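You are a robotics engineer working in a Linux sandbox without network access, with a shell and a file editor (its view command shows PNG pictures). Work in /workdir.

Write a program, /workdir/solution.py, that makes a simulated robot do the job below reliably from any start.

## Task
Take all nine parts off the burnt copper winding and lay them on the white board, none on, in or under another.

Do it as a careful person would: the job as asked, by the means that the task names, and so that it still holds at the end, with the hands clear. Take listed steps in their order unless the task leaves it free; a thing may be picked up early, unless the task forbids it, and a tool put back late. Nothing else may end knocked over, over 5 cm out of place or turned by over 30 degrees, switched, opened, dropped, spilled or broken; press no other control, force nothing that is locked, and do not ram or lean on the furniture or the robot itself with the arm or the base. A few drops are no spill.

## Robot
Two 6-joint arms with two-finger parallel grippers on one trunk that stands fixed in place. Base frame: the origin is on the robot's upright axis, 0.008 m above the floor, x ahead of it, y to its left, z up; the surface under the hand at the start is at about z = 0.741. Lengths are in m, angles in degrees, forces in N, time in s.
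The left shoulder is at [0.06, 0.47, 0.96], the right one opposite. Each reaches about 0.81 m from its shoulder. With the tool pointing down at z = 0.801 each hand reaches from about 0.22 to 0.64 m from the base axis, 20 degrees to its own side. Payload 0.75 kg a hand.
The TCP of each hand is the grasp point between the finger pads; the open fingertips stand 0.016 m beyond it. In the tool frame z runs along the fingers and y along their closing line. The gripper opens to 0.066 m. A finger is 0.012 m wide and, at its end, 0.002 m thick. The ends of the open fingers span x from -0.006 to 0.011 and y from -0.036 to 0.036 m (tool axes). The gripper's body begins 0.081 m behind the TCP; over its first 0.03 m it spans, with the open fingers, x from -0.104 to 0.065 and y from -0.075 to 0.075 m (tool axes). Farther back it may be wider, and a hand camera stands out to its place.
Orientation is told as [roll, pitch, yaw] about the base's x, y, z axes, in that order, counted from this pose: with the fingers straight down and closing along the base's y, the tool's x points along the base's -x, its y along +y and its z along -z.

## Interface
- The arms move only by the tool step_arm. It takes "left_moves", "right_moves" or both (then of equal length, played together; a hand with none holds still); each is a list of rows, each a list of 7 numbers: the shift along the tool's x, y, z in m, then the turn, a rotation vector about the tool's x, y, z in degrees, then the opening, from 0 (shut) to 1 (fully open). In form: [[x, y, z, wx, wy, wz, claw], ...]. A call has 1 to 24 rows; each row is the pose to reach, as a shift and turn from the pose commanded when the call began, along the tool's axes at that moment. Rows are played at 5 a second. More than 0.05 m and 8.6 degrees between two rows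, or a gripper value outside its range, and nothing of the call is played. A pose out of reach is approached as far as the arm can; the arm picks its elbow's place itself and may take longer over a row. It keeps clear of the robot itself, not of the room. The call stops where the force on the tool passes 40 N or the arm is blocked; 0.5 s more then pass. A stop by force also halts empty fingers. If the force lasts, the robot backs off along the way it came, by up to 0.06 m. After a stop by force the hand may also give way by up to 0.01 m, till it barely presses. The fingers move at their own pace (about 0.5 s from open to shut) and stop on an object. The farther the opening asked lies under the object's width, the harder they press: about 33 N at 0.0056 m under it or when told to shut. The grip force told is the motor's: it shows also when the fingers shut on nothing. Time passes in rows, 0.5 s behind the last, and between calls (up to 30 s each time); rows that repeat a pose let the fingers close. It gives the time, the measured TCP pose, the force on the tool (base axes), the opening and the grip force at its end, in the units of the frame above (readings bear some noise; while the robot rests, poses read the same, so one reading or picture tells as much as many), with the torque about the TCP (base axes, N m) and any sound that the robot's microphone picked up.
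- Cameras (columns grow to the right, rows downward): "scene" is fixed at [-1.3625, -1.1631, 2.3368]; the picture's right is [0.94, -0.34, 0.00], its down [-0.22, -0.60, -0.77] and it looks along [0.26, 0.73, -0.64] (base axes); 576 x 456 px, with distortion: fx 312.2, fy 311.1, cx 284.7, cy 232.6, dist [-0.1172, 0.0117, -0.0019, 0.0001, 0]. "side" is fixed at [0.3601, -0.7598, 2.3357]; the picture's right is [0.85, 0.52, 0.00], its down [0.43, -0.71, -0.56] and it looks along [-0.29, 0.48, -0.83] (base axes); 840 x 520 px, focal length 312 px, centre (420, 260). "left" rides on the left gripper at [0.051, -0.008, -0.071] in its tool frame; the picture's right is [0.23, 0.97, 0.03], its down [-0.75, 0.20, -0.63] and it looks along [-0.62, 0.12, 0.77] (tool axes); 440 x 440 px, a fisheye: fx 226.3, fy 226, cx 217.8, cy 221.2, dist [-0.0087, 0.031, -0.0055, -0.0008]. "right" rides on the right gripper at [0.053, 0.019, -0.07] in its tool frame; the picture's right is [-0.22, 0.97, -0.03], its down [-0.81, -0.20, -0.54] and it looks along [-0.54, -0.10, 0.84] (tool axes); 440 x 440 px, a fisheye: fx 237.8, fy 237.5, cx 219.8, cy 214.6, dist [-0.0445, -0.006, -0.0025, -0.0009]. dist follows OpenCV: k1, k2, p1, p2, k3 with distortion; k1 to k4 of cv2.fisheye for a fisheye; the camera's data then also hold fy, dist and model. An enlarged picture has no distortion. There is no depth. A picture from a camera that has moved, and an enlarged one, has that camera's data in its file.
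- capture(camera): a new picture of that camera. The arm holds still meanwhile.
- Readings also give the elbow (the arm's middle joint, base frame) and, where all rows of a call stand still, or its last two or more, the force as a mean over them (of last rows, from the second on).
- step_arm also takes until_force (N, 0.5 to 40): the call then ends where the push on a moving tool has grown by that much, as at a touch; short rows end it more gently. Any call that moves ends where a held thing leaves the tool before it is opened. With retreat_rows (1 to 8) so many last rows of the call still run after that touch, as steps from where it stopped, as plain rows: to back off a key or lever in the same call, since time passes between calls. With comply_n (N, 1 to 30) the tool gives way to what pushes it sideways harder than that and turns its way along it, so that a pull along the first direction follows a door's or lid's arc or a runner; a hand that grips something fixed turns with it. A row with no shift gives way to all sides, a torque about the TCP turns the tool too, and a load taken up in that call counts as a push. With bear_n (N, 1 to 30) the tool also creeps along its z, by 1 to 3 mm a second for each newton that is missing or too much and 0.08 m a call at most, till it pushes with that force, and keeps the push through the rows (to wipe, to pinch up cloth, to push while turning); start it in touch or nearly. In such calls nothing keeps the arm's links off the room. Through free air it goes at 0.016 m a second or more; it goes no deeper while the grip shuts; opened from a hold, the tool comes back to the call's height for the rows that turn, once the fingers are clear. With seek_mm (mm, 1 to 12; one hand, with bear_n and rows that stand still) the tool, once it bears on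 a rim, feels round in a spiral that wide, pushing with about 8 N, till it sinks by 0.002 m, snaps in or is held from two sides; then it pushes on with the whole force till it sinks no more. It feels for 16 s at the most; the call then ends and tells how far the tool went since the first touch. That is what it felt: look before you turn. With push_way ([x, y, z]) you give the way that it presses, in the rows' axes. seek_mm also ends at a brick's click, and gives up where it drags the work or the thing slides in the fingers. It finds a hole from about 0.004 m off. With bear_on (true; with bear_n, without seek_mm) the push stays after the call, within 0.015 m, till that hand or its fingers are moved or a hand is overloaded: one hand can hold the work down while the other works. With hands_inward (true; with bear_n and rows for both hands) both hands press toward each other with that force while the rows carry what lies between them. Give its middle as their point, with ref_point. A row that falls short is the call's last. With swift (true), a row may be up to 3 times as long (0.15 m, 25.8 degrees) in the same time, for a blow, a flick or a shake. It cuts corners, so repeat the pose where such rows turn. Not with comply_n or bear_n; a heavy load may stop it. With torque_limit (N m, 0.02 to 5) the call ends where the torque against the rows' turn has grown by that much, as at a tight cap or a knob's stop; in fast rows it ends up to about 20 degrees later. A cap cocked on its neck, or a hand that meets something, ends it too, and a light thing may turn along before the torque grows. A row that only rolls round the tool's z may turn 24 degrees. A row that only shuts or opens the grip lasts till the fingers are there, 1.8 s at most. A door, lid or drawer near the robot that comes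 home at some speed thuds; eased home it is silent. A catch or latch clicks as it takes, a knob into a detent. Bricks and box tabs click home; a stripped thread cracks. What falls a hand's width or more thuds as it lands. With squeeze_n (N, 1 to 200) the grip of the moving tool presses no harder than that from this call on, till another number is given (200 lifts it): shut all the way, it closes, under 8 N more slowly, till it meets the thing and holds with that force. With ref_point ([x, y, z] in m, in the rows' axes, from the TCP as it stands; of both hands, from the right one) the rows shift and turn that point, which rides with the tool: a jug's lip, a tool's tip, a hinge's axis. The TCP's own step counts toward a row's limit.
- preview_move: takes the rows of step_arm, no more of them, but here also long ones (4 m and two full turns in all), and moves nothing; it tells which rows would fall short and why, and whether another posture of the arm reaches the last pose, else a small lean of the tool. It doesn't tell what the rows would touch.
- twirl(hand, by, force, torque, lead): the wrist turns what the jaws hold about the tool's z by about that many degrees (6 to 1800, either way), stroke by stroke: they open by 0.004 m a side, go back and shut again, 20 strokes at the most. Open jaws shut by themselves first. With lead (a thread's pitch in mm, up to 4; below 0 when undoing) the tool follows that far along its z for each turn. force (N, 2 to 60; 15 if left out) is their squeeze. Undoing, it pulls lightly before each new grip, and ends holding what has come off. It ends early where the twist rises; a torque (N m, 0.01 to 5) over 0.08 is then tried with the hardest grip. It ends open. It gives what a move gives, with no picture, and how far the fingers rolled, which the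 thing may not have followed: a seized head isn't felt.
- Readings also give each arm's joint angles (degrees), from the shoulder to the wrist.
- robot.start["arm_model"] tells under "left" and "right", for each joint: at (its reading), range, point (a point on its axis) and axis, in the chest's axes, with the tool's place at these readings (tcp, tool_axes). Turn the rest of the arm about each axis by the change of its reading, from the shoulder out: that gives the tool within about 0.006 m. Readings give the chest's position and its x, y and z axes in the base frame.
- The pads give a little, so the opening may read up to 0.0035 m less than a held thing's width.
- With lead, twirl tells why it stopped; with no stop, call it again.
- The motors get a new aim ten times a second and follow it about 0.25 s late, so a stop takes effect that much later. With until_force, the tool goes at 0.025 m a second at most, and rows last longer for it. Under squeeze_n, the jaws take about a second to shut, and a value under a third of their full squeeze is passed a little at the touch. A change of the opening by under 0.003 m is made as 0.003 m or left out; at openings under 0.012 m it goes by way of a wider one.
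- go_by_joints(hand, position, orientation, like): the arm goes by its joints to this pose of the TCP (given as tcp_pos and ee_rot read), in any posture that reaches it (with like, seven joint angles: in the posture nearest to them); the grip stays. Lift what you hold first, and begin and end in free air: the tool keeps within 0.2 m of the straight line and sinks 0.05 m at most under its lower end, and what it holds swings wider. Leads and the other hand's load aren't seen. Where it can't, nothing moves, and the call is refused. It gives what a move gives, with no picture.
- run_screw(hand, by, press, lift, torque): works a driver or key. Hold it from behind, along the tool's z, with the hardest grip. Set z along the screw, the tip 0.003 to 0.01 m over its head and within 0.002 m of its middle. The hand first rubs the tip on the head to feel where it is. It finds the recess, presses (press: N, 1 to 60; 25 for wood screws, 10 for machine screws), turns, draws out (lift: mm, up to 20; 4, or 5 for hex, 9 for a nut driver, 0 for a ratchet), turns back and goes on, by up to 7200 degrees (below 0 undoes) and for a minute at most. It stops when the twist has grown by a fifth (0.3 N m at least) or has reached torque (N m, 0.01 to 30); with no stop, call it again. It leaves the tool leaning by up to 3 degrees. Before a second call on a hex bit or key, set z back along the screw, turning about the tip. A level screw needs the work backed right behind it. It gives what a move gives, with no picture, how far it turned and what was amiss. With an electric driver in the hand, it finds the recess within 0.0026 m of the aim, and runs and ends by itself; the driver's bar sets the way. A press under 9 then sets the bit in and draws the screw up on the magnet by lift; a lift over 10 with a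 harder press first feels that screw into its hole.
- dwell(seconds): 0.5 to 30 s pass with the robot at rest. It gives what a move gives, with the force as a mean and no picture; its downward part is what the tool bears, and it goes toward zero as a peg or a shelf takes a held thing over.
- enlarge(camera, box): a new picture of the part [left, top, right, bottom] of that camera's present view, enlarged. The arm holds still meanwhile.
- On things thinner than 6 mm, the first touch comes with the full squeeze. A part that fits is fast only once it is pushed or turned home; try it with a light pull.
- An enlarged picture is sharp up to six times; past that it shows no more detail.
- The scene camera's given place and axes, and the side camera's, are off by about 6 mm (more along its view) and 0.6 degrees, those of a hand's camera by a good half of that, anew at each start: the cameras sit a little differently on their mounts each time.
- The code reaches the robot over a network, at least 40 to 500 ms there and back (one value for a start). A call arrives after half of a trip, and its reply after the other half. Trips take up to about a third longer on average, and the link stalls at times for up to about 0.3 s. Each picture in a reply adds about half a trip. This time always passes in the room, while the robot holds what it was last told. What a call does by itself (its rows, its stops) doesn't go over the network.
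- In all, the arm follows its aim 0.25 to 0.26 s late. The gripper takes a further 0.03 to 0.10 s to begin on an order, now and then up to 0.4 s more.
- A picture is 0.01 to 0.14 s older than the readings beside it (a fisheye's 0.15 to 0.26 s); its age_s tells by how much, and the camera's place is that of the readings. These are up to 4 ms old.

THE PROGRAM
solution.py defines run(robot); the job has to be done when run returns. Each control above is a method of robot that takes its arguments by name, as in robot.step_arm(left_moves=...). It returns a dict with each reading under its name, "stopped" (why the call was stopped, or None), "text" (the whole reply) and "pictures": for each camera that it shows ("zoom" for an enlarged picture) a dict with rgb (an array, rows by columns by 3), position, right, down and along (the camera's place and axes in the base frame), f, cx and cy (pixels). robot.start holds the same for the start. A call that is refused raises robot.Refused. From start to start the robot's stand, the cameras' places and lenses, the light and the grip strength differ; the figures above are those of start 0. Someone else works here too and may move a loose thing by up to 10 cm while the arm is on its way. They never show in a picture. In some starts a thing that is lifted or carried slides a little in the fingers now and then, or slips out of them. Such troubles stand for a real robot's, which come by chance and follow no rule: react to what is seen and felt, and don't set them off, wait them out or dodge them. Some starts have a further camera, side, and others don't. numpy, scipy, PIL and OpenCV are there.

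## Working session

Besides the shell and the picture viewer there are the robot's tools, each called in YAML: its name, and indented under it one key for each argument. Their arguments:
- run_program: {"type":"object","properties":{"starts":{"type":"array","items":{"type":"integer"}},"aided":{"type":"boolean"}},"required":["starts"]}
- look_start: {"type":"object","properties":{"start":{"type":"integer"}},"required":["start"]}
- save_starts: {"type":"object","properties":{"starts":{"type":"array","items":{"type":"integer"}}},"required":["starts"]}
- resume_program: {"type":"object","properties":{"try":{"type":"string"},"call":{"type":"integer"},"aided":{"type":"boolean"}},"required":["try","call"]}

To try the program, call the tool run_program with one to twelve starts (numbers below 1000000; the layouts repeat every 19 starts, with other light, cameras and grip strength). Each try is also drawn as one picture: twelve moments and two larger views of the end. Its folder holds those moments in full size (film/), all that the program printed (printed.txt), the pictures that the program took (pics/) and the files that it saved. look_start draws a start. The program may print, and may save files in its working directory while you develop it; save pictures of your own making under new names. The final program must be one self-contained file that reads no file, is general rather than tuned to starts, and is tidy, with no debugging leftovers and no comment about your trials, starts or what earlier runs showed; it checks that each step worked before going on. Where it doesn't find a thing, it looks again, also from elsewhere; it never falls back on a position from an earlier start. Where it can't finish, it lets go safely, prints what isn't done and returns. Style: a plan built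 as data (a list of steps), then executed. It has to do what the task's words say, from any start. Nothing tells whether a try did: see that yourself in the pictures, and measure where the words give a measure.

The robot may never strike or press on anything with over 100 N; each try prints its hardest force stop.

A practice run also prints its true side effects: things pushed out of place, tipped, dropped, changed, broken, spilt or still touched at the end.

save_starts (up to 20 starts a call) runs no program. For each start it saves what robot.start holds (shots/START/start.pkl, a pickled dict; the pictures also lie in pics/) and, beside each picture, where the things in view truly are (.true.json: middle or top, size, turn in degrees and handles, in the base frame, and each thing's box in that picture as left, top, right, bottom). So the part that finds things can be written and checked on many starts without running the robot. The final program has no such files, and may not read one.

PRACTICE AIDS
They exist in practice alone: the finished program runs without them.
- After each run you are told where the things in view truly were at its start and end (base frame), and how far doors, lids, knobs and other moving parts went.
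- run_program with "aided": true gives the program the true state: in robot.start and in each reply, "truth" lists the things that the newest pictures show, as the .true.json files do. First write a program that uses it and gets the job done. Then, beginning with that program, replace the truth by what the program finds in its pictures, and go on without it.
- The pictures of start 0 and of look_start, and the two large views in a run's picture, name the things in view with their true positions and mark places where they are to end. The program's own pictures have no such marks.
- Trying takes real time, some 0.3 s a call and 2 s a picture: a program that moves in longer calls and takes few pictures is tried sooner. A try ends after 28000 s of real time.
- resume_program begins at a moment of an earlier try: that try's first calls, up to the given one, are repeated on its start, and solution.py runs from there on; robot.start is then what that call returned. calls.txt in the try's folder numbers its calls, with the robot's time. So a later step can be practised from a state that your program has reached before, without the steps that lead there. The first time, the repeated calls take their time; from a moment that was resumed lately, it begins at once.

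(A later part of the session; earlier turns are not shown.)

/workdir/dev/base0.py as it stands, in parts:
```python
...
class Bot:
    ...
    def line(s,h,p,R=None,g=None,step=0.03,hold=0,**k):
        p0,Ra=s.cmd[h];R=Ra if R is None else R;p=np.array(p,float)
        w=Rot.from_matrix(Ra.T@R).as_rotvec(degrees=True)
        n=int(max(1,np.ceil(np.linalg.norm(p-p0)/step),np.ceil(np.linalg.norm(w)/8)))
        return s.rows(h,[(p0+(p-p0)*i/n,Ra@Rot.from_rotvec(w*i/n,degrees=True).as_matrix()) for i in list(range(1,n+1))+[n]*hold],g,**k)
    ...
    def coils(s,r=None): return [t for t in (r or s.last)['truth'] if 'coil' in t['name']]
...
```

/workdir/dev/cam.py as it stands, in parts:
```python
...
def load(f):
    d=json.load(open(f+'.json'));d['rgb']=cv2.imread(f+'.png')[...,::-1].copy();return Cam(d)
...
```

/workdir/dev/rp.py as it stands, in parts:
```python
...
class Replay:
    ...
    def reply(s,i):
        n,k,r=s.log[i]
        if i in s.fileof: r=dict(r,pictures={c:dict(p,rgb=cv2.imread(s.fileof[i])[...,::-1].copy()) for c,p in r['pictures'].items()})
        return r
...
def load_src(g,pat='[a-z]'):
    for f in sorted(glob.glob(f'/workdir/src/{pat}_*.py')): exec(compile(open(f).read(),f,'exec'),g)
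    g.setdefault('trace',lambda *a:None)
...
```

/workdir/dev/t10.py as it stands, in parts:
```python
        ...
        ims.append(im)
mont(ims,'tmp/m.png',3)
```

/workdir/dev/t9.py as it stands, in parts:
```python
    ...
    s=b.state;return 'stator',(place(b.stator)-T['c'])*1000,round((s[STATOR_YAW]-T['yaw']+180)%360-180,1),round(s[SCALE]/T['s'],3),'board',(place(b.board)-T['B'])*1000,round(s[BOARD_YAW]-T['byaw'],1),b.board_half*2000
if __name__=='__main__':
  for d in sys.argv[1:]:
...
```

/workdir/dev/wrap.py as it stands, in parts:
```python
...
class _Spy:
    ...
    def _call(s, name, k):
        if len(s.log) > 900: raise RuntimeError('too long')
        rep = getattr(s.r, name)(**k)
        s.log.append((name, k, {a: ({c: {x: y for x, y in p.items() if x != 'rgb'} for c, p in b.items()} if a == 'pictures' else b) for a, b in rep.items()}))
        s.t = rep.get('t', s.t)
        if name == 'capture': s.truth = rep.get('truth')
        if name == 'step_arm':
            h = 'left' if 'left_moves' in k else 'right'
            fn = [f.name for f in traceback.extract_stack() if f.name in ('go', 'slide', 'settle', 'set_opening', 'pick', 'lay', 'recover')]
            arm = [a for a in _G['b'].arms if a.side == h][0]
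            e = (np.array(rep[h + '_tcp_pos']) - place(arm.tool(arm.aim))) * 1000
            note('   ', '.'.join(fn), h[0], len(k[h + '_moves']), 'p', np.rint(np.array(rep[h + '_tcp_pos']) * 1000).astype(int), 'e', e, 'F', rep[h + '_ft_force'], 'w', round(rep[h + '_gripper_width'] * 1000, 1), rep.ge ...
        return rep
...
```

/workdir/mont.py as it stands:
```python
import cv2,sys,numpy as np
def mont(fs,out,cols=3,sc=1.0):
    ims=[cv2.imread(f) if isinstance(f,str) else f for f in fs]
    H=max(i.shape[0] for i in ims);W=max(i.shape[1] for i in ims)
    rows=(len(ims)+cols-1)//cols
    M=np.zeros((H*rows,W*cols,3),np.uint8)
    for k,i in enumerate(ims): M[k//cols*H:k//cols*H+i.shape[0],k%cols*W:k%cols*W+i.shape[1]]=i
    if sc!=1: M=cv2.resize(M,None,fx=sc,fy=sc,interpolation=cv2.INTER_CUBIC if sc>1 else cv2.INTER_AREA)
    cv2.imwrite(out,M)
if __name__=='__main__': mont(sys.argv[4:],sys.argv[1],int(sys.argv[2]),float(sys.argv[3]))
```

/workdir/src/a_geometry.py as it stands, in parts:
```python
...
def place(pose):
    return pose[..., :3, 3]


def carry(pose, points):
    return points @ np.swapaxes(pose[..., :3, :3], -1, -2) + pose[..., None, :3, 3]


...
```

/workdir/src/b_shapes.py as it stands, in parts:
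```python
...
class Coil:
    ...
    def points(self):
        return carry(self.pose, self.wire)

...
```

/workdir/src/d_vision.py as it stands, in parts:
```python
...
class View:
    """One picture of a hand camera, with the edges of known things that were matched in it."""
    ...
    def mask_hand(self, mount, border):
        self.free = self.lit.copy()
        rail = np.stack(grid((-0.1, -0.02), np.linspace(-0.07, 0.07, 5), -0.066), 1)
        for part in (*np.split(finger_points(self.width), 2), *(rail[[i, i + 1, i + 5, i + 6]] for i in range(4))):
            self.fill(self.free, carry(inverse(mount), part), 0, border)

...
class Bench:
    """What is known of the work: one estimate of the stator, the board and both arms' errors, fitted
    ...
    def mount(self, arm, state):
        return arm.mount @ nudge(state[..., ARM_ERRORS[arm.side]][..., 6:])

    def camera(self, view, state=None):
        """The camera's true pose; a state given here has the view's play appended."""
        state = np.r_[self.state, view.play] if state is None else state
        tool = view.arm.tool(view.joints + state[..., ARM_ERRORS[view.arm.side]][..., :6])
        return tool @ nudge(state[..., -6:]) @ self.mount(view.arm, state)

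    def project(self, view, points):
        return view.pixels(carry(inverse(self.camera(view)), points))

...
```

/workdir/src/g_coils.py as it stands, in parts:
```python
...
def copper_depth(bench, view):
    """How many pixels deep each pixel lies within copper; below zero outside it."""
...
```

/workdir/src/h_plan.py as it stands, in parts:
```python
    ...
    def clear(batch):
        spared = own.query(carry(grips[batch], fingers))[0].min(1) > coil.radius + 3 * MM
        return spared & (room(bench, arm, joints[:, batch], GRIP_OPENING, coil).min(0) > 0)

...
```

run_program:
  starts: [0,1,2,3,4,5,6,12]
  aided: true

```text
start 0: the program ran to its end; ended at 1253 s after 548 calls; force stops 0; side effects: none; picture: runs/007_start0/film.png
truly, at the start (base frame, m): white board top [0.48, -0.184, 0.741], turned -90.0 degrees; lower burnt coil middle [0.499, 0.234, 0.836], turned 60.0 degrees; lower burnt coil middle [0.42, 0.234, 0.836], turned 120.0 degrees; lower burnt coil middle [0.38, 0.165, 0.836], turned -180.0 degrees; lower burnt coil middle [0.42, 0.097, 0.836], turned -120.0 degrees; lower burnt coil middle [0.499, 0.097, 0.836], turned -60.0 degrees; upper burnt coil middle [0.459, 0.234, 0.85], turned 90.0 degrees; upper burnt coil middle [0.4, 0.2, 0.85], turned 150.0 degrees; upper burnt coil middle [0.4, 0.131, 0.85], turned -150.0 degrees; upper burnt coil middle [0.46, 0.097, 0.85], turned -90.0 degrees; green plug middle [0.332, 0.412, 0.738], turned 180.0 degrees; red plug middle [0.372, 0.412, 0.738], turned 180.0 degrees; blue plug middle [0.292, 0.412, 0.738], turned 180.0 degrees; black plug middle [0.412, 0.412, 0.738], turned 180.0 degrees; yellow plug middle [0.452, 0.413, 0.738], turned 180.0 degrees
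truly, at the end (base frame, m): white board top [0.48, -0.184, 0.741], turned -90.0 degrees; lower burnt coil middle [0.425, -0.054, 0.761], turned -180.0 degrees; lower burnt coil middle [0.359, -0.133, 0.747], turned -180.0 degrees; lower burnt coil middle [0.485, -0.135, 0.759], turned 0.0 degrees; lower burnt coil middle [0.605, -0.075, 0.77], turned 73.0 degrees; lower burnt coil middle [0.327, -0.305, 0.747], turned -90.0 degrees; upper burnt coil middle [0.442, -0.22, 0.75], turned 0.0 degrees; upper burnt coil middle [0.448, -0.315, 0.75], turned -180.0 degrees; upper burnt coil middle [0.597, -0.225, 0.75], turned 0.0 degrees; upper burnt coil middle [0.594, -0.317, 0.747], turned 0.0 degrees; red plug middle [0.372, 0.412, 0.738], turned 180.0 degrees
[1253 #548] Could not check the board.

start 1: the program ran to its end; ended at 849 s after 461 calls; force stops 0; side effects: none; picture: runs/007_start1/film.png
truly, at the start (base frame, m): white board top [0.465, -0.253, 0.746], turned -92.0 degrees; lower burnt coil middle [0.5, 0.162, 0.837], turned 58.0 degrees; lower burnt coil middle [0.423, 0.166, 0.837], turned 118.0 degrees; lower burnt coil middle [0.383, 0.101, 0.837], turned 178.0 degrees; lower burnt coil middle [0.418, 0.033, 0.837], turned -122.0 degrees; upper burnt coil middle [0.462, 0.164, 0.85], turned 88.0 degrees; upper burnt coil middle [0.403, 0.133, 0.85], turned 148.0 degrees; upper burnt coil middle [0.4, 0.067, 0.85], turned -152.0 degrees; upper burnt coil middle [0.456, 0.032, 0.85], turned -92.0 degrees; red plug middle [0.383, 0.348, 0.743], turned 177.0 degrees; green plug middle [0.343, 0.35, 0.743], turned 177.0 degrees; black plug middle [0.423, 0.347, 0.743], turned 177.0 degrees; blue plug middle [0.303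, 0.351, 0.743], turned 177.0 degrees; yellow plug middle [0.463, 0.345, 0.743], turned 177.0 degrees
truly, at the end (base frame, m): white board top [0.465, -0.253, 0.746], turned -92.0 degrees; lower burnt coil middle [0.339, -0.174, 0.751], turned 89.0 degrees; lower burnt coil middle [0.607, -0.129, 0.751], turned -4.0 degrees; lower burnt coil middle [0.455, -0.21, 0.763], turned -3.0 degrees; lower burnt coil middle [0.484, -0.121, 0.763], turned 177.0 degrees; lower burnt coil middle [0.316, -0.365, 0.751], turned -92.0 degrees; upper burnt coil middle [0.59, -0.213, 0.753], turned -1.0 degrees; upper burnt coil middle [0.438, -0.383, 0.753], turned 178.0 degrees; upper burnt coil middle [0.588, -0.303, 0.753], turned -3.0 degrees; upper burnt coil middle [0.582, -0.39, 0.753], turned -2.0 degrees
[849 #461] All nine coils lie flat and apart on the board.

start 2: the program crashed; ended at 2457 s after 901 calls; force stops 0; side effects: ws coil8 is still touched; picture: runs/007_start2/film.png
truly, at the start (base frame, m): white board top [0.439, -0.179, 0.75], turned -84.0 degrees; lower burnt coil middle [0.414, 0.234, 0.837], turned 66.0 degrees; lower burnt coil middle [0.342, 0.226, 0.837], turned 126.0 degrees; lower burnt coil middle [0.312, 0.16, 0.837], turned -174.0 degrees; lower burnt coil middle [0.354, 0.101, 0.837], turned -114.0 degrees; lower burnt coil middle [0.427, 0.108, 0.837], turned -54.0 degrees; upper burnt coil middle [0.378, 0.23, 0.849], turned 96.0 degrees; upper burnt coil middle [0.327, 0.193, 0.849], turned 156.0 degrees; upper burnt coil middle [0.333, 0.13, 0.849], turned -144.0 degrees; upper burnt coil middle [0.391, 0.104, 0.849], turned -84.0 degrees; red plug middle [0.274, 0.404, 0.747], turned -175.0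 degrees; black plug middle [0.314, 0.408, 0.747], turned -175.0 degrees; green plug middle [0.234, 0.4, 0.747], turned -175.0 degrees; yellow plug middle [0.353, 0.412, 0.747], turned -175.0 degrees; blue plug middle [0.194, 0.396, 0.747], turned -175.0 degrees
truly, at the end (base frame, m): white board top [0.439, -0.179, 0.75], turned -84.0 degrees; lower burnt coil middle [0.321, -0.116, 0.768], turned -174.0 degrees; lower burnt coil middle [0.565, -0.122, 0.776], turned -175.0 degrees; lower burnt coil middle [0.22, -0.039, 0.75], turned -29.0 degrees; lower burnt coil middle [0.609, -0.126, 0.776], turned 7.0 degrees; lower burnt coil middle [0.456, -0.168, 0.856], turned 69.0 degrees; upper burnt coil middle [0.435, -0.22, 0.757], turned 13.0 degrees; upper burnt coil middle [0.571, -0.209, 0.757], turned 7.0 degrees; upper burnt coil middle [0.417, -0.313, 0.755], turned -174.0 degrees; upper burnt coil middle [0.562, -0.299, 0.755], turned 5.0 degrees; black plug middle [0.314, 0.408, 0.747], turned -175.0 degrees; red plug middle [0.274, 0.404, 0.747], turned -175.0 degrees; green plug middle [0.234, 0.4, 0.747], turned -175.0 degrees; blue plug middle [0.194, 0.396, 0.747], turned -175.0 degrees
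[1113 #485] Could not pack the lower coil from 180 degrees.
Traceback (most recent call last):
  File "solution.py", line 1612, in run
    try: _run(_G['r'])
         ~~~~^^^^^^^^^
  File "solution.py", line 1527, in run
    if not carry_out(bench, step):
           ~~~~~~~~~^^^^^^^^^^^^^
  File "solution.py", line 1516, in carry_out
    step.action(bench, *step.arguments)
    ~~~~~~~~~~~^^^^^^^^^^^^^^^^^^^^^^^^
  File "solution.py", line 1495, in check_board
    take_off(bench, min(amiss, key=lambda coil: (len(coil.failed_grips), coil.state == "flat")))
    ~~~~~~~~^^^^^^^^^^^^^^^^^^^^^^^^^^^^^^^^^^^^^^^^^^^^^^^^^^^^^^^^^^^^^^^^^^^^^^^^^^^^^^^^^^^^
  File "solution.py", line 1475, in take_off
    move(bench, coil, close=False)
    ~~~~^^^^^^^^^^^^^^^^^^^^^^^^^^
  File "solution.py", line 1422, in move
    lay(bench, pick(bench, coil, close), close)
    ~~~^^^^^^^^^^^^^^^^^^^^^^^^^^^^^^^^^^^^^^^^
  File "solution.py", line 1382, in lay
    go(bench, arm, bench.joints(arm, laying.path[0]))
    ~~^^^^^^^^^^^^^^^^^^^^^^^^^^^^^^^^^^^^^^^^^^^^^^^
  File "solution.py", line 1276, in go
    mover.travel(route(bench, mover, goal), pace=0.7 if mover.hold else 1.0)
    ~~~~~~~~~~~~^^^^^^^^^^^^^^^^^^^^^^^^^^^^^^^^^^^^^^^^^^^^^^^^^^^^^^^^^^^^
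  File "solution.py", line 402, in travel
    self.follow(np.stack([np.interp(marks, done, joint) for joint in dense.T], 1))
    ~~~~~~~~~~~^^^^^^^^^^^^^^^^^^^^^^^^^^^^^^^^^^^^^^^^^^^^^^^^^^^^^^^^^^^^^^^^^^^
  File "solution.py", line 390, in follow
    self.send(list(self.tool(np.array(commands))))
    ~~~~~~~~~^^^^^^^^^^^^^^^^^^^^^^^^^^^^^^^^^^^^^
  File "solution.py", line 375, in send
    self.reading = self.robot.step_arm(**{f"{self.side}_moves": rows})
                   ~~~~~~~~~~~~~~~~~~~^^^^^^^^^^^^^^^^^^^^^^^^^^^^^^^^
  File "solution.py", line 1566, in step_arm
    def step_arm(s, **k): return s._call('step_arm', k)
                                 ~~~~~~~^^^^^^^^^^^^^^^
  File "solution.py", line 1554, in _call
    if len(s.log) > 900: raise RuntimeError('too long')
                         ^^^^^^^^^^^^^^^^^^^^^^^^^^^^^^
RuntimeError: too long

start 3: the program ran to its end; ended at 1611 s after 761 calls; force stops 0; side effects: none; picture: runs/007_start3/film.png
truly, at the start (base frame, m): white board top [0.385, -0.113, 0.754], turned -92.0 degrees; lower burnt coil middle [0.421, 0.302, 0.847], turned 58.0 degrees; lower burnt coil middle [0.343, 0.306, 0.847], turned 118.0 degrees; lower burnt coil middle [0.302, 0.24, 0.847], turned 178.0 degrees; lower burnt coil middle [0.338, 0.172, 0.847], turned -122.0 degrees; lower burnt coil middle [0.415, 0.169, 0.847], turned -62.0 degrees; upper burnt coil middle [0.382, 0.304, 0.86], turned 88.0 degrees; upper burnt coil middle [0.323, 0.273, 0.86], turned 148.0 degrees; upper burnt coil middle [0.32, 0.206, 0.86], turned -152.0 degrees; upper burnt coil middle [0.377, 0.17, 0.86], turned -92.0 degrees; yellow plug middle [0.383, 0.484, 0.751], turned 177.0 degrees; black plug middle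 [0.343, 0.486, 0.751], turned 177.0 degrees; red plug middle [0.303, 0.488, 0.751], turned 177.0 degrees; green plug middle [0.263, 0.489, 0.751], turned 177.0 degrees; blue plug middle [0.223, 0.491, 0.751], turned 177.0 degrees
truly, at the end (base frame, m): white board top [0.385, -0.113, 0.754], turned -92.0 degrees; lower burnt coil middle [0.261, -0.008, 0.771], turned 88.0 degrees; lower burnt coil middle [0.529, 0.014, 0.773], turned 178.0 degrees; lower burnt coil middle [0.371, -0.071, 0.771], turned 179.0 degrees; lower burnt coil middle [0.399, 0.021, 0.771], turned -4.0 degrees; lower burnt coil middle [0.242, -0.221, 0.773], turned 85.0 degrees; upper burnt coil middle [0.508, -0.075, 0.762], turned -3.0 degrees; upper burnt coil middle [0.355, -0.246, 0.762], turned 177.0 degrees; upper burnt coil middle [0.503, -0.161, 0.762], turned -3.0 degrees; upper burnt coil middle [0.499, -0.252, 0.759], turned 179.0 degrees
[1610 #761] All nine coils lie flat and apart on the board.

start 4: the program ran to its end; ended at 892 s after 385 calls; force stops 0; side effects: none; picture: runs/007_start4/film.png
truly, at the start (base frame, m): white board top [0.463, -0.214, 0.757], turned -84.0 degrees; lower burnt coil middle [0.438, 0.203, 0.85], turned 66.0 degrees; lower burnt coil middle [0.36, 0.195, 0.85], turned 126.0 degrees; lower burnt coil middle [0.329, 0.124, 0.85], turned -174.0 degrees; lower burnt coil middle [0.374, 0.061, 0.85], turned -114.0 degrees; lower burnt coil middle [0.452, 0.069, 0.85], turned -54.0 degrees; upper burnt coil middle [0.399, 0.199, 0.864], turned 96.0 degrees; upper burnt coil middle [0.345, 0.16, 0.864], turned 156.0 degrees; upper burnt coil middle [0.352, 0.093, 0.864], turned -144.0 degrees; upper burnt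 coil middle [0.413, 0.065, 0.864], turned -84.0 degrees; black plug middle [0.334, 0.373, 0.754], turned -174.0 degrees; yellow plug middle [0.374, 0.377, 0.754], turned -174.0 degrees; red plug middle [0.295, 0.369, 0.754], turned -174.0 degrees; green plug middle [0.255, 0.365, 0.754], turned -174.0 degrees; blue plug middle [0.215, 0.361, 0.754], turned -174.0 degrees
truly, at the end (base frame, m): white board top [0.463, -0.214, 0.757], turned -84.0 degrees; lower burnt coil middle [0.325, -0.1, 0.762], turned 7.0 degrees; lower burnt coil middle [0.331, -0.215, 0.762], turned 97.0 degrees; lower burnt coil middle [0.458, -0.17, 0.762], turned 6.0 degrees; lower burnt coil middle [0.574, -0.158, 0.785], turned -173.0 degrees; lower burnt coil middle [0.33, -0.347, 0.762], turned -84.0 degrees; upper burnt coil middle [0.456, -0.261, 0.765], turned -174.0 degrees; upper burnt coil middle [0.456, -0.35, 0.765], turned -173.0 degrees; upper burnt coil middle [0.59, -0.244, 0.765], turned 7.0 degrees; upper burnt coil middle [0.599, -0.333, 0.765], turned 6.0 degrees
[891 #385] All nine coils lie flat and apart on the board.

start 5: the program ran to its end; ended at 953 s after 507 calls; force stops 0; side effects: none; picture: runs/007_start5/film.png
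truly, at the start (base frame, m): white board top [0.357, -0.139, 0.747], turned -93.0 degrees; lower burnt coil middle [0.394, 0.268, 0.827], turned 57.0 degrees; lower burnt coil middle [0.326, 0.272, 0.827], turned 117.0 degrees; lower burnt coil middle [0.289, 0.215, 0.827], turned 177.0 degrees; lower burnt coil middle [0.319, 0.154, 0.827], turned -123.0 degrees; lower burnt coil middle [0.387, 0.151, 0.827], turned -63.0 degrees; upper burnt coil middle [0.36, 0.27, 0.839], turned 87.0 degrees; upper burnt coil middle [0.308, 0.244, 0.839], turned 147.0 degrees; upper burnt coil middle [0.304, 0.185, 0.839], turned -153.0 degrees; upper burnt coil middle [0.353, 0.152, 0.839], turned -93.0 degrees; red plug middle [0.285, 0.463, 0.744], turned 176.0 degrees; black plug middle [0.325, 0.46, 0.744], turned 176.0 degrees; green plug middle [0.245, 0.465, 0.744], turned 176.0 degrees; yellow plug middle [0.365, 0.458, 0.744], turned 176.0 degrees; blue plug middle [0.205, 0.467, 0.744], turned 176.0 degrees
truly, at the end (base frame, m): white board top [0.357, -0.139, 0.747], turned -93.0 degrees; lower burnt coil middle [0.272, -0.036, 0.762], turned -108.0 degrees; lower burnt coil middle [0.374, -0.112, 0.762], turned 176.0 degrees; lower burnt coil middle [0.395, -0.012, 0.762], turned 180.0 degrees; lower burnt coil middle [0.265, -0.142, 0.762], turned -4.0 degrees; lower burnt coil middle [0.25, -0.242, 0.771], turned 87.0 degrees; upper burnt coil middle [0.488, -0.126, 0.754], turned -3.0 degrees; upper burnt coil middle [0.486, -0.206, 0.751], turned -2.0 degrees; upper burnt coil middle [0.357, -0.281, 0.754], turned 178.0 degrees; upper burnt coil middle [0.485, -0.288, 0.751], turned -3.0 degrees; red plug middle [0.285, 0.463, 0.744], turned 176.0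 degrees; green plug middle [0.245, 0.465, 0.744], turned 176.0 degrees; blue plug middle [0.205, 0.467, 0.744], turned 176.0 degrees
[952 #507] All nine coils lie flat and apart on the board.

start 6: the program ran to its end; ended at 1773 s after 782 calls; force stops 0; side effects: none; picture: runs/007_start6/film.png
truly, at the start (base frame, m): white board top [0.52, -0.239, 0.745], turned -87.0 degrees; lower burnt coil middle [0.519, 0.18, 0.84], turned 63.0 degrees; lower burnt coil middle [0.44, 0.176, 0.84], turned 123.0 degrees; lower burnt coil middle [0.404, 0.105, 0.84], turned -177.0 degrees; lower burnt coil middle [0.447, 0.039, 0.84], turned -117.0 degrees; lower burnt coil middle [0.526, 0.043, 0.84], turned -57.0 degrees; upper burnt coil middle [0.479, 0.178, 0.854], turned 93.0 degrees; upper burnt coil middle [0.422, 0.14, 0.854], turned 153.0 degrees; upper burnt coil middle [0.425, 0.072, 0.854], turned -147.0 degrees; upper burnt coil middle [0.486, 0.04, 0.854], turned -87.0 degrees; red plug middle [0.385, 0.351, 0.742], turned -178.0 degrees; green plug middle [0.345, 0.349, 0.742], turned -178.0 degrees; black plug middle [0.424, 0.353, 0.742], turned -178.0 degrees; blue plug middle [0.305, 0.347, 0.742], turned -178.0 degrees; yellow plug middle [0.464, 0.355, 0.742], turned -178.0 degrees
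truly, at the end (base frame, m): white board top [0.52, -0.239, 0.745], turned -87.0 degrees; lower burnt coil middle [0.519, 0.18, 0.84], turned 63.0 degrees; lower burnt coil middle [0.412, -0.187, 0.751], turned 0.0 degrees; lower burnt coil middle [0.526, -0.141, 0.764], turned 110.0 degrees; lower burnt coil middle [0.646, -0.137, 0.763], turned 125.0 degrees; lower burnt coil middle [0.373, -0.365, 0.751], turned -87.0 degrees; upper burnt coil middle [0.483, -0.275, 0.753], turned 3.0 degrees; upper burnt coil middle [0.49, -0.373, 0.753], turned 5.0 degrees; upper burnt coil middle [0.637, -0.279, 0.753], turned 3.0 degrees; upper burnt coil middle [0.645, -0.366, 0.753], turned 4.0 degrees; green plug middle [0.345, 0.349, 0.742], turned -178.0 degrees; blue plug middle [0.305, 0.347, 0.742], turned -178.0 degrees; red plug middle [0.385, 0.351, 0.742], turned -178.0 degrees; black plug middle [0.424, 0.353, 0.742], turned -178.0 degrees; yellow plug middle [0.464, 0.355, 0.742], turned -178.0 degrees
[1209 #567] Could not take off the lower coil from 60 degrees.
[1773 #782] Could not check the board.

start 12: the program ran to its end; ended at 694 s after 374 calls; force stops 0; side effects: none; picture: runs/007_start12/film.png
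truly, at the start (base frame, m): white board top [0.418, -0.319, 0.758], turned -96.0 degrees; lower burnt coil middle [0.48, 0.092, 0.847], turned 54.0 degrees; lower burnt coil middle [0.405, 0.1, 0.847], turned 114.0 degrees; lower burnt coil middle [0.361, 0.039, 0.847], turned 174.0 degrees; lower burnt coil middle [0.391, -0.029, 0.847], turned -126.0 degrees; upper burnt coil middle [0.442, 0.096, 0.86], turned 84.0 degrees; upper burnt coil middle [0.383, 0.07, 0.86], turned 144.0 degrees; upper burnt coil middle [0.376, 0.005, 0.86], turned -156.0 degrees; upper burnt coil middle [0.428, -0.033, 0.86], turned -96.0 degrees
truly, at the end (base frame, m): white board top [0.418, -0.319, 0.758], turned -96.0 degrees; lower burnt coil middle [0.282, -0.214, 0.763], turned 84.0 degrees; lower burnt coil middle [0.4, -0.271, 0.763], turned 173.0 degrees; lower burnt coil middle [0.57, -0.212, 0.774], turned -6.0 degrees; lower burnt coil middle [0.396, -0.359, 0.774], turned 174.0 degrees; lower burnt coil middle [0.275, -0.417, 0.776], turned 84.0 degrees; upper burnt coil middle [0.539, -0.298, 0.763], turned -6.0 degrees; upper burnt coil middle [0.383, -0.449, 0.763], turned 174.0 degrees; upper burnt coil middle [0.532, -0.384, 0.765], turned -6.0 degrees; upper burnt coil middle [0.522, -0.466, 0.765], turned -7.0 degrees; blue plug middle [0.297, 0.295, 0.755], turned 173.0 degrees; green plug middle [0.337, 0.291, 0.755], turned 173.0 degrees
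[694 #374] All nine coils lie flat and apart on the board.
```

```bash
cd /workdir; for s in 0 1 2 3 4 5 6 12; do echo "== $s"; grep -h "PRINT" runs/007_start$s/trace.txt | sed 's/While trying to //; s/the \(upper\|lower\) coil from //; s/ degrees//; s/PRINT //' | cut -c1-110 | awk '{k=$0; sub(/^\[[^]]*\] /,"",k); if(k==p){n++}else{if(n>1)print "   x" n; print; n=1; p=k}} END{if(n>1)print "   x" n}'; done
```

```text
== 0
[ 495.8 #255] take off 300: a coil is no longer where it was.
[ 878.6 #441] check the board: it does not yet lie flat, free and wholly on the board.
[ 889.9 #445] check the board: no hand can both grip it and lay it down.
   x11
[1252.6 #548] Could not check the board.
[1252.6 #548] Not done: 240 does not lie free on the board (it is astray).
[1252.6 #548] Not done: 60 does not lie free on the board (it is astray).
== 1
[ 404.1 #219] pack 240: it does not look as it should from close by.
[ 467.1 #252] pack 240: it does not yet lie flat, free and wholly on the board.
[ 842.1 #457] check the board: a coil had to be put right, so the board needs another look.
[ 848.6 #461] All nine coils lie flat and apart on the board.
== 2
[ 478.8 #255] pack 240: it does not yet lie flat, free and wholly on the board.
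[ 527.6 #281] take off 300: a coil is no longer where it was.
   x4
[ 946.9 #399] pack 300: the fingers shut to 4 mm, which is not the wire.
[1112.6 #485] pack 180: it does not yet lie flat, free and wholly on the board.
[1112.6 #485] pack 180: no hand can both grip it and lay it down.
   x4
[1112.6 #485] Could not pack 180.
[1171.0 #510] take off 120: it does not yet lie flat, free and wholly on the board.
   x5
[1593.7 #690] take off 60: it does not yet lie flat, free and wholly on the board.
[1634.3 #717] check the board: it is nowhere to be seen.
   x2
[1926.1 #784] check the board: a coil is no longer where it was.
[2335.6 #860] check the board: it is nowhere to be seen.
[2387.2 #876] check the board: a coil is no longer where it was.
== 3
[ 217.5 #101] pack 210: a coil is no longer where it was.
[ 259.1 #125] pack 210: it does not yet lie flat, free and wholly on the board.
[ 560.2 #278] pack 240: it does not yet lie flat, free and wholly on the board.
   x3
[ 846.2 #410] take off 180: it does not yet lie flat, free and wholly on the board.
[1194.1 #567] check the board: it does not yet lie flat, free and wholly on the board.
   x3
[1387.1 #662] check the board: a coil had to be put right, so the board needs another look.
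   x4
[1610.4 #761] All nine coils lie flat and apart on the board.
== 4
[ 891.3 #385] All nine coils lie flat and apart on the board.
== 5
[ 436.9 #236] take off 240: it does not yet lie flat, free and wholly on the board.
[ 902.1 #477] check the board: a coil had to be put right, so the board needs another look.
   x2
[ 952.4 #507] All nine coils lie flat and apart on the board.
== 6
[ 212.1 #108] pack 210: stopped in row 13 (right hand): the held thing left the tool; the commanded pose is no
[ 493.8 #270] take off 300: a coil is no longer where it was.
[ 728.9 #379] pack 180: it does not yet lie flat, free and wholly on the board.
   x4
[1209.4 #567] take off 60: no hand can both grip it and lay it down.
   x7
[1209.4 #567] Could not take off 60.
[1366.8 #618] check the board: it does not yet lie flat, free and wholly on the board.
[1427.2 #645] check the board: a coil had to be put right, so the board needs another look.
   x2
[1556.5 #697] check the board: a coil is no longer where it was.
[1634.4 #727] check the board: a coil had to be put right, so the board needs another look.
[1649.8 #734] check the board: no hand can both grip it and lay it down.
   x4
[1719.6 #764] check the board: a coil is no longer where it was.
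[1755.6 #777] check the board: no hand can both grip it and lay it down.
   x2
[1773.0 #782] Could not check the board.
[1773.0 #782] Not done: 210 does not lie free on the board (it is astray).
[1773.0 #782] Not done: 60 does not lie free on the board (it is seated).
== 12
[ 694.0 #374] All nine coils lie flat and apart on the board.
```

```bash
cd /workdir && grep -h "FIT\|PRINT\|PLAN" runs/007_start0/trace.txt | cut -c1-215 | sed 's/  */ /g' | sed -n '24,80p'
```

```text
[ 449.6 #228] FIT near lower 240 1 score 0.00 shown 0.98 agree 1.00 c [424.6 -90.5 758.3] dir 167 tilt 91 face 1.00 | true lower d [-0.4 2.5 -2.7] yaw 165.0 tilt 95 | off plan [-2.5 2.3 0. ] 2
[ 479.6 #249] FIT flat lower 240 2 score 0.25 shown 1.00 agree 0.82 c [ 606.8 -129.5 760.6] dir -177 tilt 91 face 1.00 | true lower d [ 3.8 0.5 -9.4] yaw -179.0 tilt 127 | off plan [-8.5 2.3 0.9] 3
[ 487.1 #252] FIT flat lower 240 3 score 0.31 shown 1.00 agree 0.88 c [ 607.3 -129.2 760.9] dir -177 tilt 91 face 1.00 | true lower d [ 4.3 0.8 -9.1] yaw -179.0 tilt 127 | off plan [-8.1 2.6 1.2] 3
[ 487.1 #252] PLAN lower 300 seated left i 30 depth 16.0 lean 23 beta 0 [-35.6 49.3 59.5 -15.3 52. -61.6] 0.6s
[ 495.8 #255] FIT gone lower 240 1 score 0.00 shown 1.00 agree 0.39 c [ 607.3 -129.2 760.9] dir -177 tilt 91 face 1.00 | true lower d [ 4.3 0.8 -9.1] yaw -179.0 tilt 127 | off plan [0. 0. 0.] 0
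[ 495.8 #255] PRINT While trying to take off the lower coil from 300 degrees: a coil is no longer where it was.
[ 503.4 #258] FIT flat lower 240 2 score 0.01 shown 1.00 agree 0.68 c [ 606.2 -130.2 760.8] dir 180 tilt 91 face 1.00 | true lower d [ 3.2 -0.2 -9.2] yaw -179.0 tilt 127 | off plan [-1.2 -1. -0. ] 3
[ 507.2 #260] FIT flat lower 240 3 score 0.06 shown 1.00 agree 0.72 c [ 605.4 -129.5 760.9] dir -172 tilt 91 face 1.00 | true lower d [ 2.4 0.5 -9.1] yaw -179.0 tilt 127 | off plan [-1.9 -0.2 0. ] 4
[ 507.2 #260] FIT free lower 240 3 score 0.46 shown 1.00 agree 0.99 c [ 606.1 -131. 769.5] dir 180 tilt 127 face 0.79 | true lower d [ 3.1 -1. -0.5] yaw -179.0 tilt 127 | off plan [-1.2 -1.7 8.6] 37
[ 516.4 #262] FIT flat lower 240 4 score 0.07 shown 1.00 agree 0.72 c [ 606.1 -129.1 759.9] dir -174 tilt 91 face 1.00 | true lower d [ 3.1 0.9 -10.1] yaw -179.0 tilt 127 | off plan [-0. 1.8 -9.6] 37
[ 516.4 #262] FIT free lower 240 4 score 0.43 shown 1.00 agree 0.99 c [ 606.4 -131.1 768.7] dir 179 tilt 128 face 0.79 | true lower d [ 3.4 -1.1 -1.3] yaw -179.0 tilt 127 | off plan [ 0.2 -0.1 -0.8] 1
[ 516.4 #262] PLAN lower 300 seated left i 30 depth 16.0 lean 23 beta 0 [-35.6 49.4 59.1 -15.4 52.3 -61.6] 0.5s
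[ 563.1 #282] FIT flat lower 300 2 score 0.35 shown 1.00 agree 1.00 c [418.9 -97.2 747.2] dir 166 tilt 74 face -0.96 | true lower d [ 2.9 -0.2 0.2] yaw 166.0 tilt 73 | off plan [ 7.5 -5.6 -0.4] 1
[ 563.1 #282] PLAN lower 300 flat close right i 14 depth 16.0 lean 15 beta 0 [41.3 59.4 62.8 11.2 65.8 46. ] 1.0s
[ 567.3 #284] FIT near lower 300 1 score 0.00 shown 0.85 agree 1.00 c [418.7 -97.8 747.2] dir 166 tilt 74 face -0.96 | true lower d [ 2.7 -0.8 0.2] yaw 166.0 tilt 73 | off plan [-0.2 -0.6 0. ] 0
[ 591.8 #299] FIT gone upper 210 1 score 0.00 shown 1.00 agree 0.48 c [ 597.3 -225.7 749.3] dir 179 tilt 90 face 1.00 | true upper d [ 0.3 -0.7 -0.7] yaw 0.0 tilt 89 | off plan [0. 0. 0.] 0
[ 591.8 #299] FIT flat lower 300 2 score 0.37 shown 1.00 agree 1.00 c [ 326.9 -300. 746.2] dir -90 tilt 74 face -0.96 | true lower d [-0.1 5. -0.8] yaw -90.0 tilt 73 | off plan [ 1.1 -0.3 -0.2] 0
[ 598.0 #301] FIT flat upper 210 2 score 0.06 shown 1.00 agree 0.75 c [ 598.3 -224.6 749.2] dir 179 tilt 90 face 1.00 | true upper d [ 1.3 0.4 -0.8] yaw 0.0 tilt 89 | off plan [ 1. 1. -0.1] 0
[ 605.5 #304] FIT flat upper 210 3 score 0.18 shown 1.00 agree 0.83 c [ 598. -225.2 749.1] dir 179 tilt 90 face 1.00 | true upper d [ 1. -0.2 -0.9] yaw 0.0 tilt 89 | off plan [ 0.7 0.5 -0.2] 0
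[ 605.5 #304] FIT free upper 210 3 score 0.19 shown 1.00 agree 0.84 c [ 598. -224.2 745.6] dir 180 tilt 87 face 1.00 | true upper d [ 1. 0.8 -4.4] yaw 0.0 tilt 89 | off plan [ 0.7 1.4 -3.7] 3
[ 613.6 #306] FIT flat upper 210 4 score 0.27 shown 1.00 agree 0.87 c [ 598.2 -224.9 749.1] dir 179 tilt 90 face 1.00 | true upper d [ 1.2 0.1 -0.9] yaw 0.0 tilt 89 | off plan [ 0.9 0.7 -0.1] 0
[ 613.6 #306] PLAN lower 180 seated left i 30 depth 16.0 lean 30 beta 0 [-53.7 25.8 102. 34.3 42.3 7.8] 0.8s
[ 672.4 #333] FIT flat lower 180 2 score 0.30 shown 1.00 agree 1.00 c [431.5 -95.9 758.7] dir 164 tilt 91 face 1.00 | true lower d [ 2.5 0.1 -0.3] yaw 165.0 tilt 90 | off plan [ 0.6 -2.7 0.2] 1
[ 672.4 #333] PLAN lower 180 flat close right i 30 depth 16.0 lean 1 beta 0 [ 51.4 55.7 66.6 -3.1 55.8 -25.4] 1.2s
[ 677.8 #335] FIT near lower 180 1 score 0.00 shown 0.84 agree 1.00 c [430.9 -95.3 758.7] dir 164 tilt 91 face 1.00 | true lower d [ 1.9 0.7 -0.3] yaw 165.0 tilt 90 | off plan [-0.5 0.7 -0. ] 0
[ 700.6 #351] FIT flat lower 180 2 score 0.40 shown 1.00 agree 1.00 c [ 487.7 -134.1 759.6] dir 179 tilt 91 face 1.00 | true lower d [2.7 0.9 0.6] yaw 0.0 tilt 90 | off plan [ 0.8 -1.3 0.6] 0
[ 700.6 #351] PLAN lower 120 seated left i 30 depth 16.0 lean 30 beta 0 [-35.3 49.2 62. 6.9 98. -67.9] 0.6s
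[ 743.8 #371] FIT flat lower 120 2 score 0.35 shown 1.00 agree 1.00 c [352.1 -92.7 746.6] dir 90 tilt 74 face -0.96 | true lower d [ 1.1 -0.7 -0.4] yaw 90.0 tilt 73 | off plan [ 1. -1.2 -0.2] 0
[ 743.8 #371] PLAN lower 120 flat close right i 14 depth 16.0 lean 5 beta -10 [ 55.7 48.5 83.3 2.1 42.8 -40.5] 1.0s
[ 748.4 #373] FIT near lower 120 1 score 0.00 shown 0.82 agree 1.00 c [351.8 -91.2 746.6] dir 89 tilt 74 face -0.96 | true lower d [ 0.8 0.8 -0.4] yaw 90.0 tilt 73 | off plan [-0.4 1.4 0. ] 0
[ 775.2 #390] FIT flat lower 120 2 score 0.39 shown 1.00 agree 1.00 c [ 362.1 -131.5 748.7] dir -180 tilt 74 face -0.96 | true lower d [3.1 1.5 1.7] yaw -180.0 tilt 73 | off plan [ 2.6 -0.9 1.6] 0
[ 775.2 #390] PLAN lower 60 seated left i 30 depth 16.0 lean 15 beta 0 [-19.1 46.8 62.3 -19.8 75.1 14.2] 0.3s
[ 817.9 #410] FIT flat lower 60 2 score 0.35 shown 1.00 agree 1.00 c [428. -52.1 760.6] dir 179 tilt 91 face 1.00 | true lower d [ 3. 1.9 -0.4] yaw -180.0 tilt 95 | off plan [-3.1 -1.9 -0.7] 0
[ 824.4 #414] FIT near upper 270 2 score 0.00 shown 1.00 agree 1.00 c [ 587.9 -315.9 746.5] dir -0 tilt 87 face -1.00 | true upper d [-6.1 1.1 -0.5] yaw 0.0 tilt 87 | off plan [-0.2 1.5 0. ] 0
[ 824.4 #414] FIT near upper 210 2 score 0.00 shown 1.00 agree 0.97 c [ 595.9 -223.4 749.1] dir 179 tilt 90 face 1.00 | true upper d [-1.1 1.6 -0.9] yaw 0.0 tilt 89 | off plan [-2.3 1.6 0. ] 0
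[ 824.4 #414] FIT near upper 150 2 score 0.00 shown 1.00 agree 1.00 c [ 442.5 -312.1 748.1] dir -0 tilt 90 face 1.00 | true upper d [-5.5 2.9 -1.9] yaw -180.0 tilt 89 | off plan [-1.2 2.4 0. ] 0
[ 824.4 #414] FIT near upper 90 2 score 0.00 shown 1.00 agree 1.00 c [ 443.1 -217.2 748.7] dir 180 tilt 90 face 1.00 | true upper d [ 1.1 2.8 -1.3] yaw 0.0 tilt 89 | off plan [-0.8 2.7 0. ] 0
[ 824.4 #414] FIT near lower 300 2 score 0.00 shown 1.00 agree 0.98 c [ 324.9 -298.5 746.2] dir -92 tilt 74 face -0.96 | true lower d [-2.1 6.5 -0.8] yaw -90.0 tilt 73 | off plan [-2. 1.5 0. ] 2
[ 824.4 #414] FIT near lower 180 2 score 0.00 shown 1.00 agree 0.97 c [ 486.1 -133.5 759.6] dir 180 tilt 91 face 1.00 | true lower d [1.1 1.5 0.6] yaw 0.0 tilt 90 | off plan [-1.5 0.6 0. ] 0
[ 824.4 #414] FIT near lower 120 2 score 0.00 shown 1.00 agree 0.99 c [ 361.6 -130.7 748.7] dir 180 tilt 74 face -0.96 | true lower d [2.6 2.3 1.7] yaw -180.0 tilt 73 | off plan [-0.5 0.8 0. ] 1
[ 824.4 #414] FIT near lower 60 2 score 0.00 shown 1.00 agree 0.93 c [427.2 -52.3 760.6] dir -179 tilt 91 face 1.00 | true lower d [ 2.2 1.7 -0.4] yaw -180.0 tilt 95 | off plan [-0.8 -0.2 0. ] 1
[ 824.4 #414] PLAN lower 240 astray right i 34 depth 6.0 lean 10 beta 0 [ 32.2 69.3 41.8 3.7 58.3 -79.9] 0.6s
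[ 863.9 #436] FIT flat lower 240 2 score 0.07 shown 1.00 agree 0.75 c [601.7 -79.3 747.6] dir 79 tilt 74 face -0.96 | true lower d [ -3.3 -4.3 -22.4] yaw 73.0 tilt 127 | off plan [ -7.8 12. -12.3] 179
[ 871.4 #439] FIT flat lower 240 3 score 0.15 shown 1.00 agree 0.80 c [601.5 -79.4 747.7] dir 81 tilt 74 face -0.96 | true lower d [ -3.5 -4.4 -22.3] yaw 73.0 tilt 127 | off plan [ -8.1 11.9 -12.1] 179
[ 871.4 #439] FIT free lower 240 3 score 0.48 shown 1.00 agree 1.00 c [603.2 -75.8 768.4] dir 72 tilt 129 face 0.77 | true lower d [-1.8 -0.8 -1.6] yaw 73.0 tilt 127 | off plan [-6.3 15.5 8.6] 42
[ 878.6 #441] FIT flat lower 240 4 score -0.00 shown 1.00 agree 0.72 c [601.6 -79.1 747.3] dir 82 tilt 74 face -0.96 | true lower d [ -3.4 -4.1 -22.7] yaw 73.0 tilt 127 | off plan [ -1.6 -3.2 -21.1] 177
[ 878.6 #441] FIT free lower 240 4 score 0.33 shown 1.00 agree 0.90 c [603.4 -74.7 768.6] dir 71 tilt 130 face 0.77 | true lower d [-1.6 0.3 -1.4] yaw 73.0 tilt 127 | off plan [0.2 1.1 0.2] 1
[ 878.6 #441] PRINT While trying to check the board: it does not yet lie flat, free and wholly on the board.
[ 889.9 #445] FIT near upper 270 2 score 0.00 shown 1.00 agree 1.00 c [ 588.1 -315.8 746.5] dir -1 tilt 87 face -1.00 | true upper d [-5.9 1.2 -0.5] yaw 0.0 tilt 87 | off plan [0.2 0.1 0. ] 1
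[ 889.9 #445] FIT near upper 210 2 score 0.00 shown 1.00 agree 1.00 c [ 596.1 -224.1 749.1] dir 179 tilt 90 face 1.00 | true upper d [-0.9 0.9 -0.9] yaw 0.0 tilt 89 | off plan [ 0.2 -0.7 0. ] 0
[ 889.9 #445] FIT near upper 150 2 score 0.00 shown 1.00 agree 1.00 c [ 442.3 -312.9 748.1] dir 0 tilt 90 face 1.00 | true upper d [-5.7 2.1 -1.9] yaw -180.0 tilt 89 | off plan [-0.2 -0.8 0. ] 0
[ 889.9 #445] FIT near upper 90 2 score 0.00 shown 1.00 agree 1.00 c [ 442.8 -218.5 748.7] dir 179 tilt 90 face 1.00 | true upper d [ 0.8 1.5 -1.3] yaw 0.0 tilt 89 | off plan [-0.3 -1.3 0. ] 0
[ 889.9 #445] FIT near lower 300 2 score 0.00 shown 1.00 agree 0.99 c [ 325.2 -299.4 746.2] dir -91 tilt 74 face -0.96 | true lower d [-1.8 5.6 -0.8] yaw -90.0 tilt 73 | off plan [ 0.4 -0.9 0. ] 1
[ 889.9 #445] FIT near lower 180 2 score 0.00 shown 1.00 agree 1.00 c [ 486. -133.9 759.6] dir 180 tilt 91 face 1.00 | true lower d [1. 1.1 0.6] yaw 0.0 tilt 90 | off plan [-0.2 -0.4 0. ] 0
[ 889.9 #445] FIT near lower 120 2 score 0.00 shown 1.00 agree 1.00 c [ 361.6 -131. 748.7] dir 180 tilt 74 face -0.96 | true lower d [2.6 2. 1.7] yaw -180.0 tilt 73 | off plan [ 0.1 -0.3 0. ] 0
[ 889.9 #445] FIT near lower 60 2 score 0.00 shown 1.00 agree 1.00 c [426.9 -53.1 760.6] dir 180 tilt 91 face 1.00 | true lower d [ 1.9 0.9 -0.4] yaw -180.0 tilt 95 | off plan [-0.3 -0.8 -0. ] 1
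[ 889.9 #445] PRINT While trying to check the board: no hand can both grip it and lay it down.
```

```bash
cd /workdir && cat > dev/snap.py <<'E'
"""rebuild a bench from a snapshot with the present src"""
from rp import *
load_src(globals())
np.set_printoptions(precision=1,suppress=True,linewidth=200)
_R={}
def snaps(d): return pickle.load(open(d+'/snap.pkl','rb'))
def build(d,sn):
    if d not in _R: _R.clear();_R[d]=Replay(d)
    r=_R[d];b=Bench(r);b.state=sn['state'].copy();b.found=['stator','board']
    for c,(st,p,dr) in zip(b.coils,sn['coils']): c.state,c.last_pose,c.drawn=st,p,dr
    V=[]
    for call,play,w in sn['views']:
        rep=r.reply(call-1);side=r.log[call-1][1]['camera'];a=[a for a in b.arms if a.side==side][0]
        a.reading=dict(a.reading,**{side+'_gripper_width':w})
        v=View(a,rep['pictures'][side]);v.play=play;v.call=call;v.truth=rep.get('truth');v.raw=rep['pictures'][side]['rgb']
        v.mask_hand(b.mount(a,b.state),4);v.copper=copper_depth(b,v);V.append(v)
    c=b.coils[sn['coil']];c.views=V
    return b,c,V
def find(d,call,coil=None):
    return [s for s in snaps(d) if s['call']==call and coil in (None,s['coil'])][-1]
def crop(b,c,v,pose,size=260,half=.1,mask=False):
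    P=carry(pose,c.wire);m=P.mean(0);px=b.project(v,m[None])[0];h=min(half*v.focal[0]/np.linalg.norm(place(b.camera(v))-m),200)
    sc=size/2/h;M=np.array([[sc,0,size/2-sc*px[0]],[0,sc,size/2-sc*px[1]]])
    src=np.clip(v.raw[...,::-1]*1.15,0,255).astype(np.uint8)
    if mask: src=cv2.cvtColor(((v.copper>0)*v.free*200+70*(1-v.free)).astype(np.uint8),cv2.COLOR_GRAY2BGR)
    im=cv2.warpAffine(src,M,(size,size),flags=cv2.INTER_CUBIC)
    for o in b.coils:
        if o is c or o.state!='lost':
            for p in b.project(v,P if o is c else o.points[(o.line[:,2]>0)|(o.state!='seated')][::2]): cv2.circle(im,np.rint(M@np.r_[p,1]).astype(int).tolist(),0,(0,255,0) if o is c else (255,255,0),-1)
    cv2.putText(im,str(v.call),(2,14),0,.5,(255,0,0));return im
if __name__=='__main__':
    ims=[];run=sys.argv[1]
    for a in sys.argv[2:]:
        s,call,*k=map(int,a.split(':'));d=f'runs/{run}_start{s}';sn=find(d,call,*k);b,c,V=build(d,sn)
        for v in V[-int(os.environ.get('N',3)):]:
            ims.append(crop(b,c,v,sn['pose']))
            if os.environ.get('M'): ims.append(crop(b,c,v,sn['pose'],mask=True))
    mont(ims,'tmp/m.png',min(len(ims),6))
E
echo ok
```

```text
ok
```

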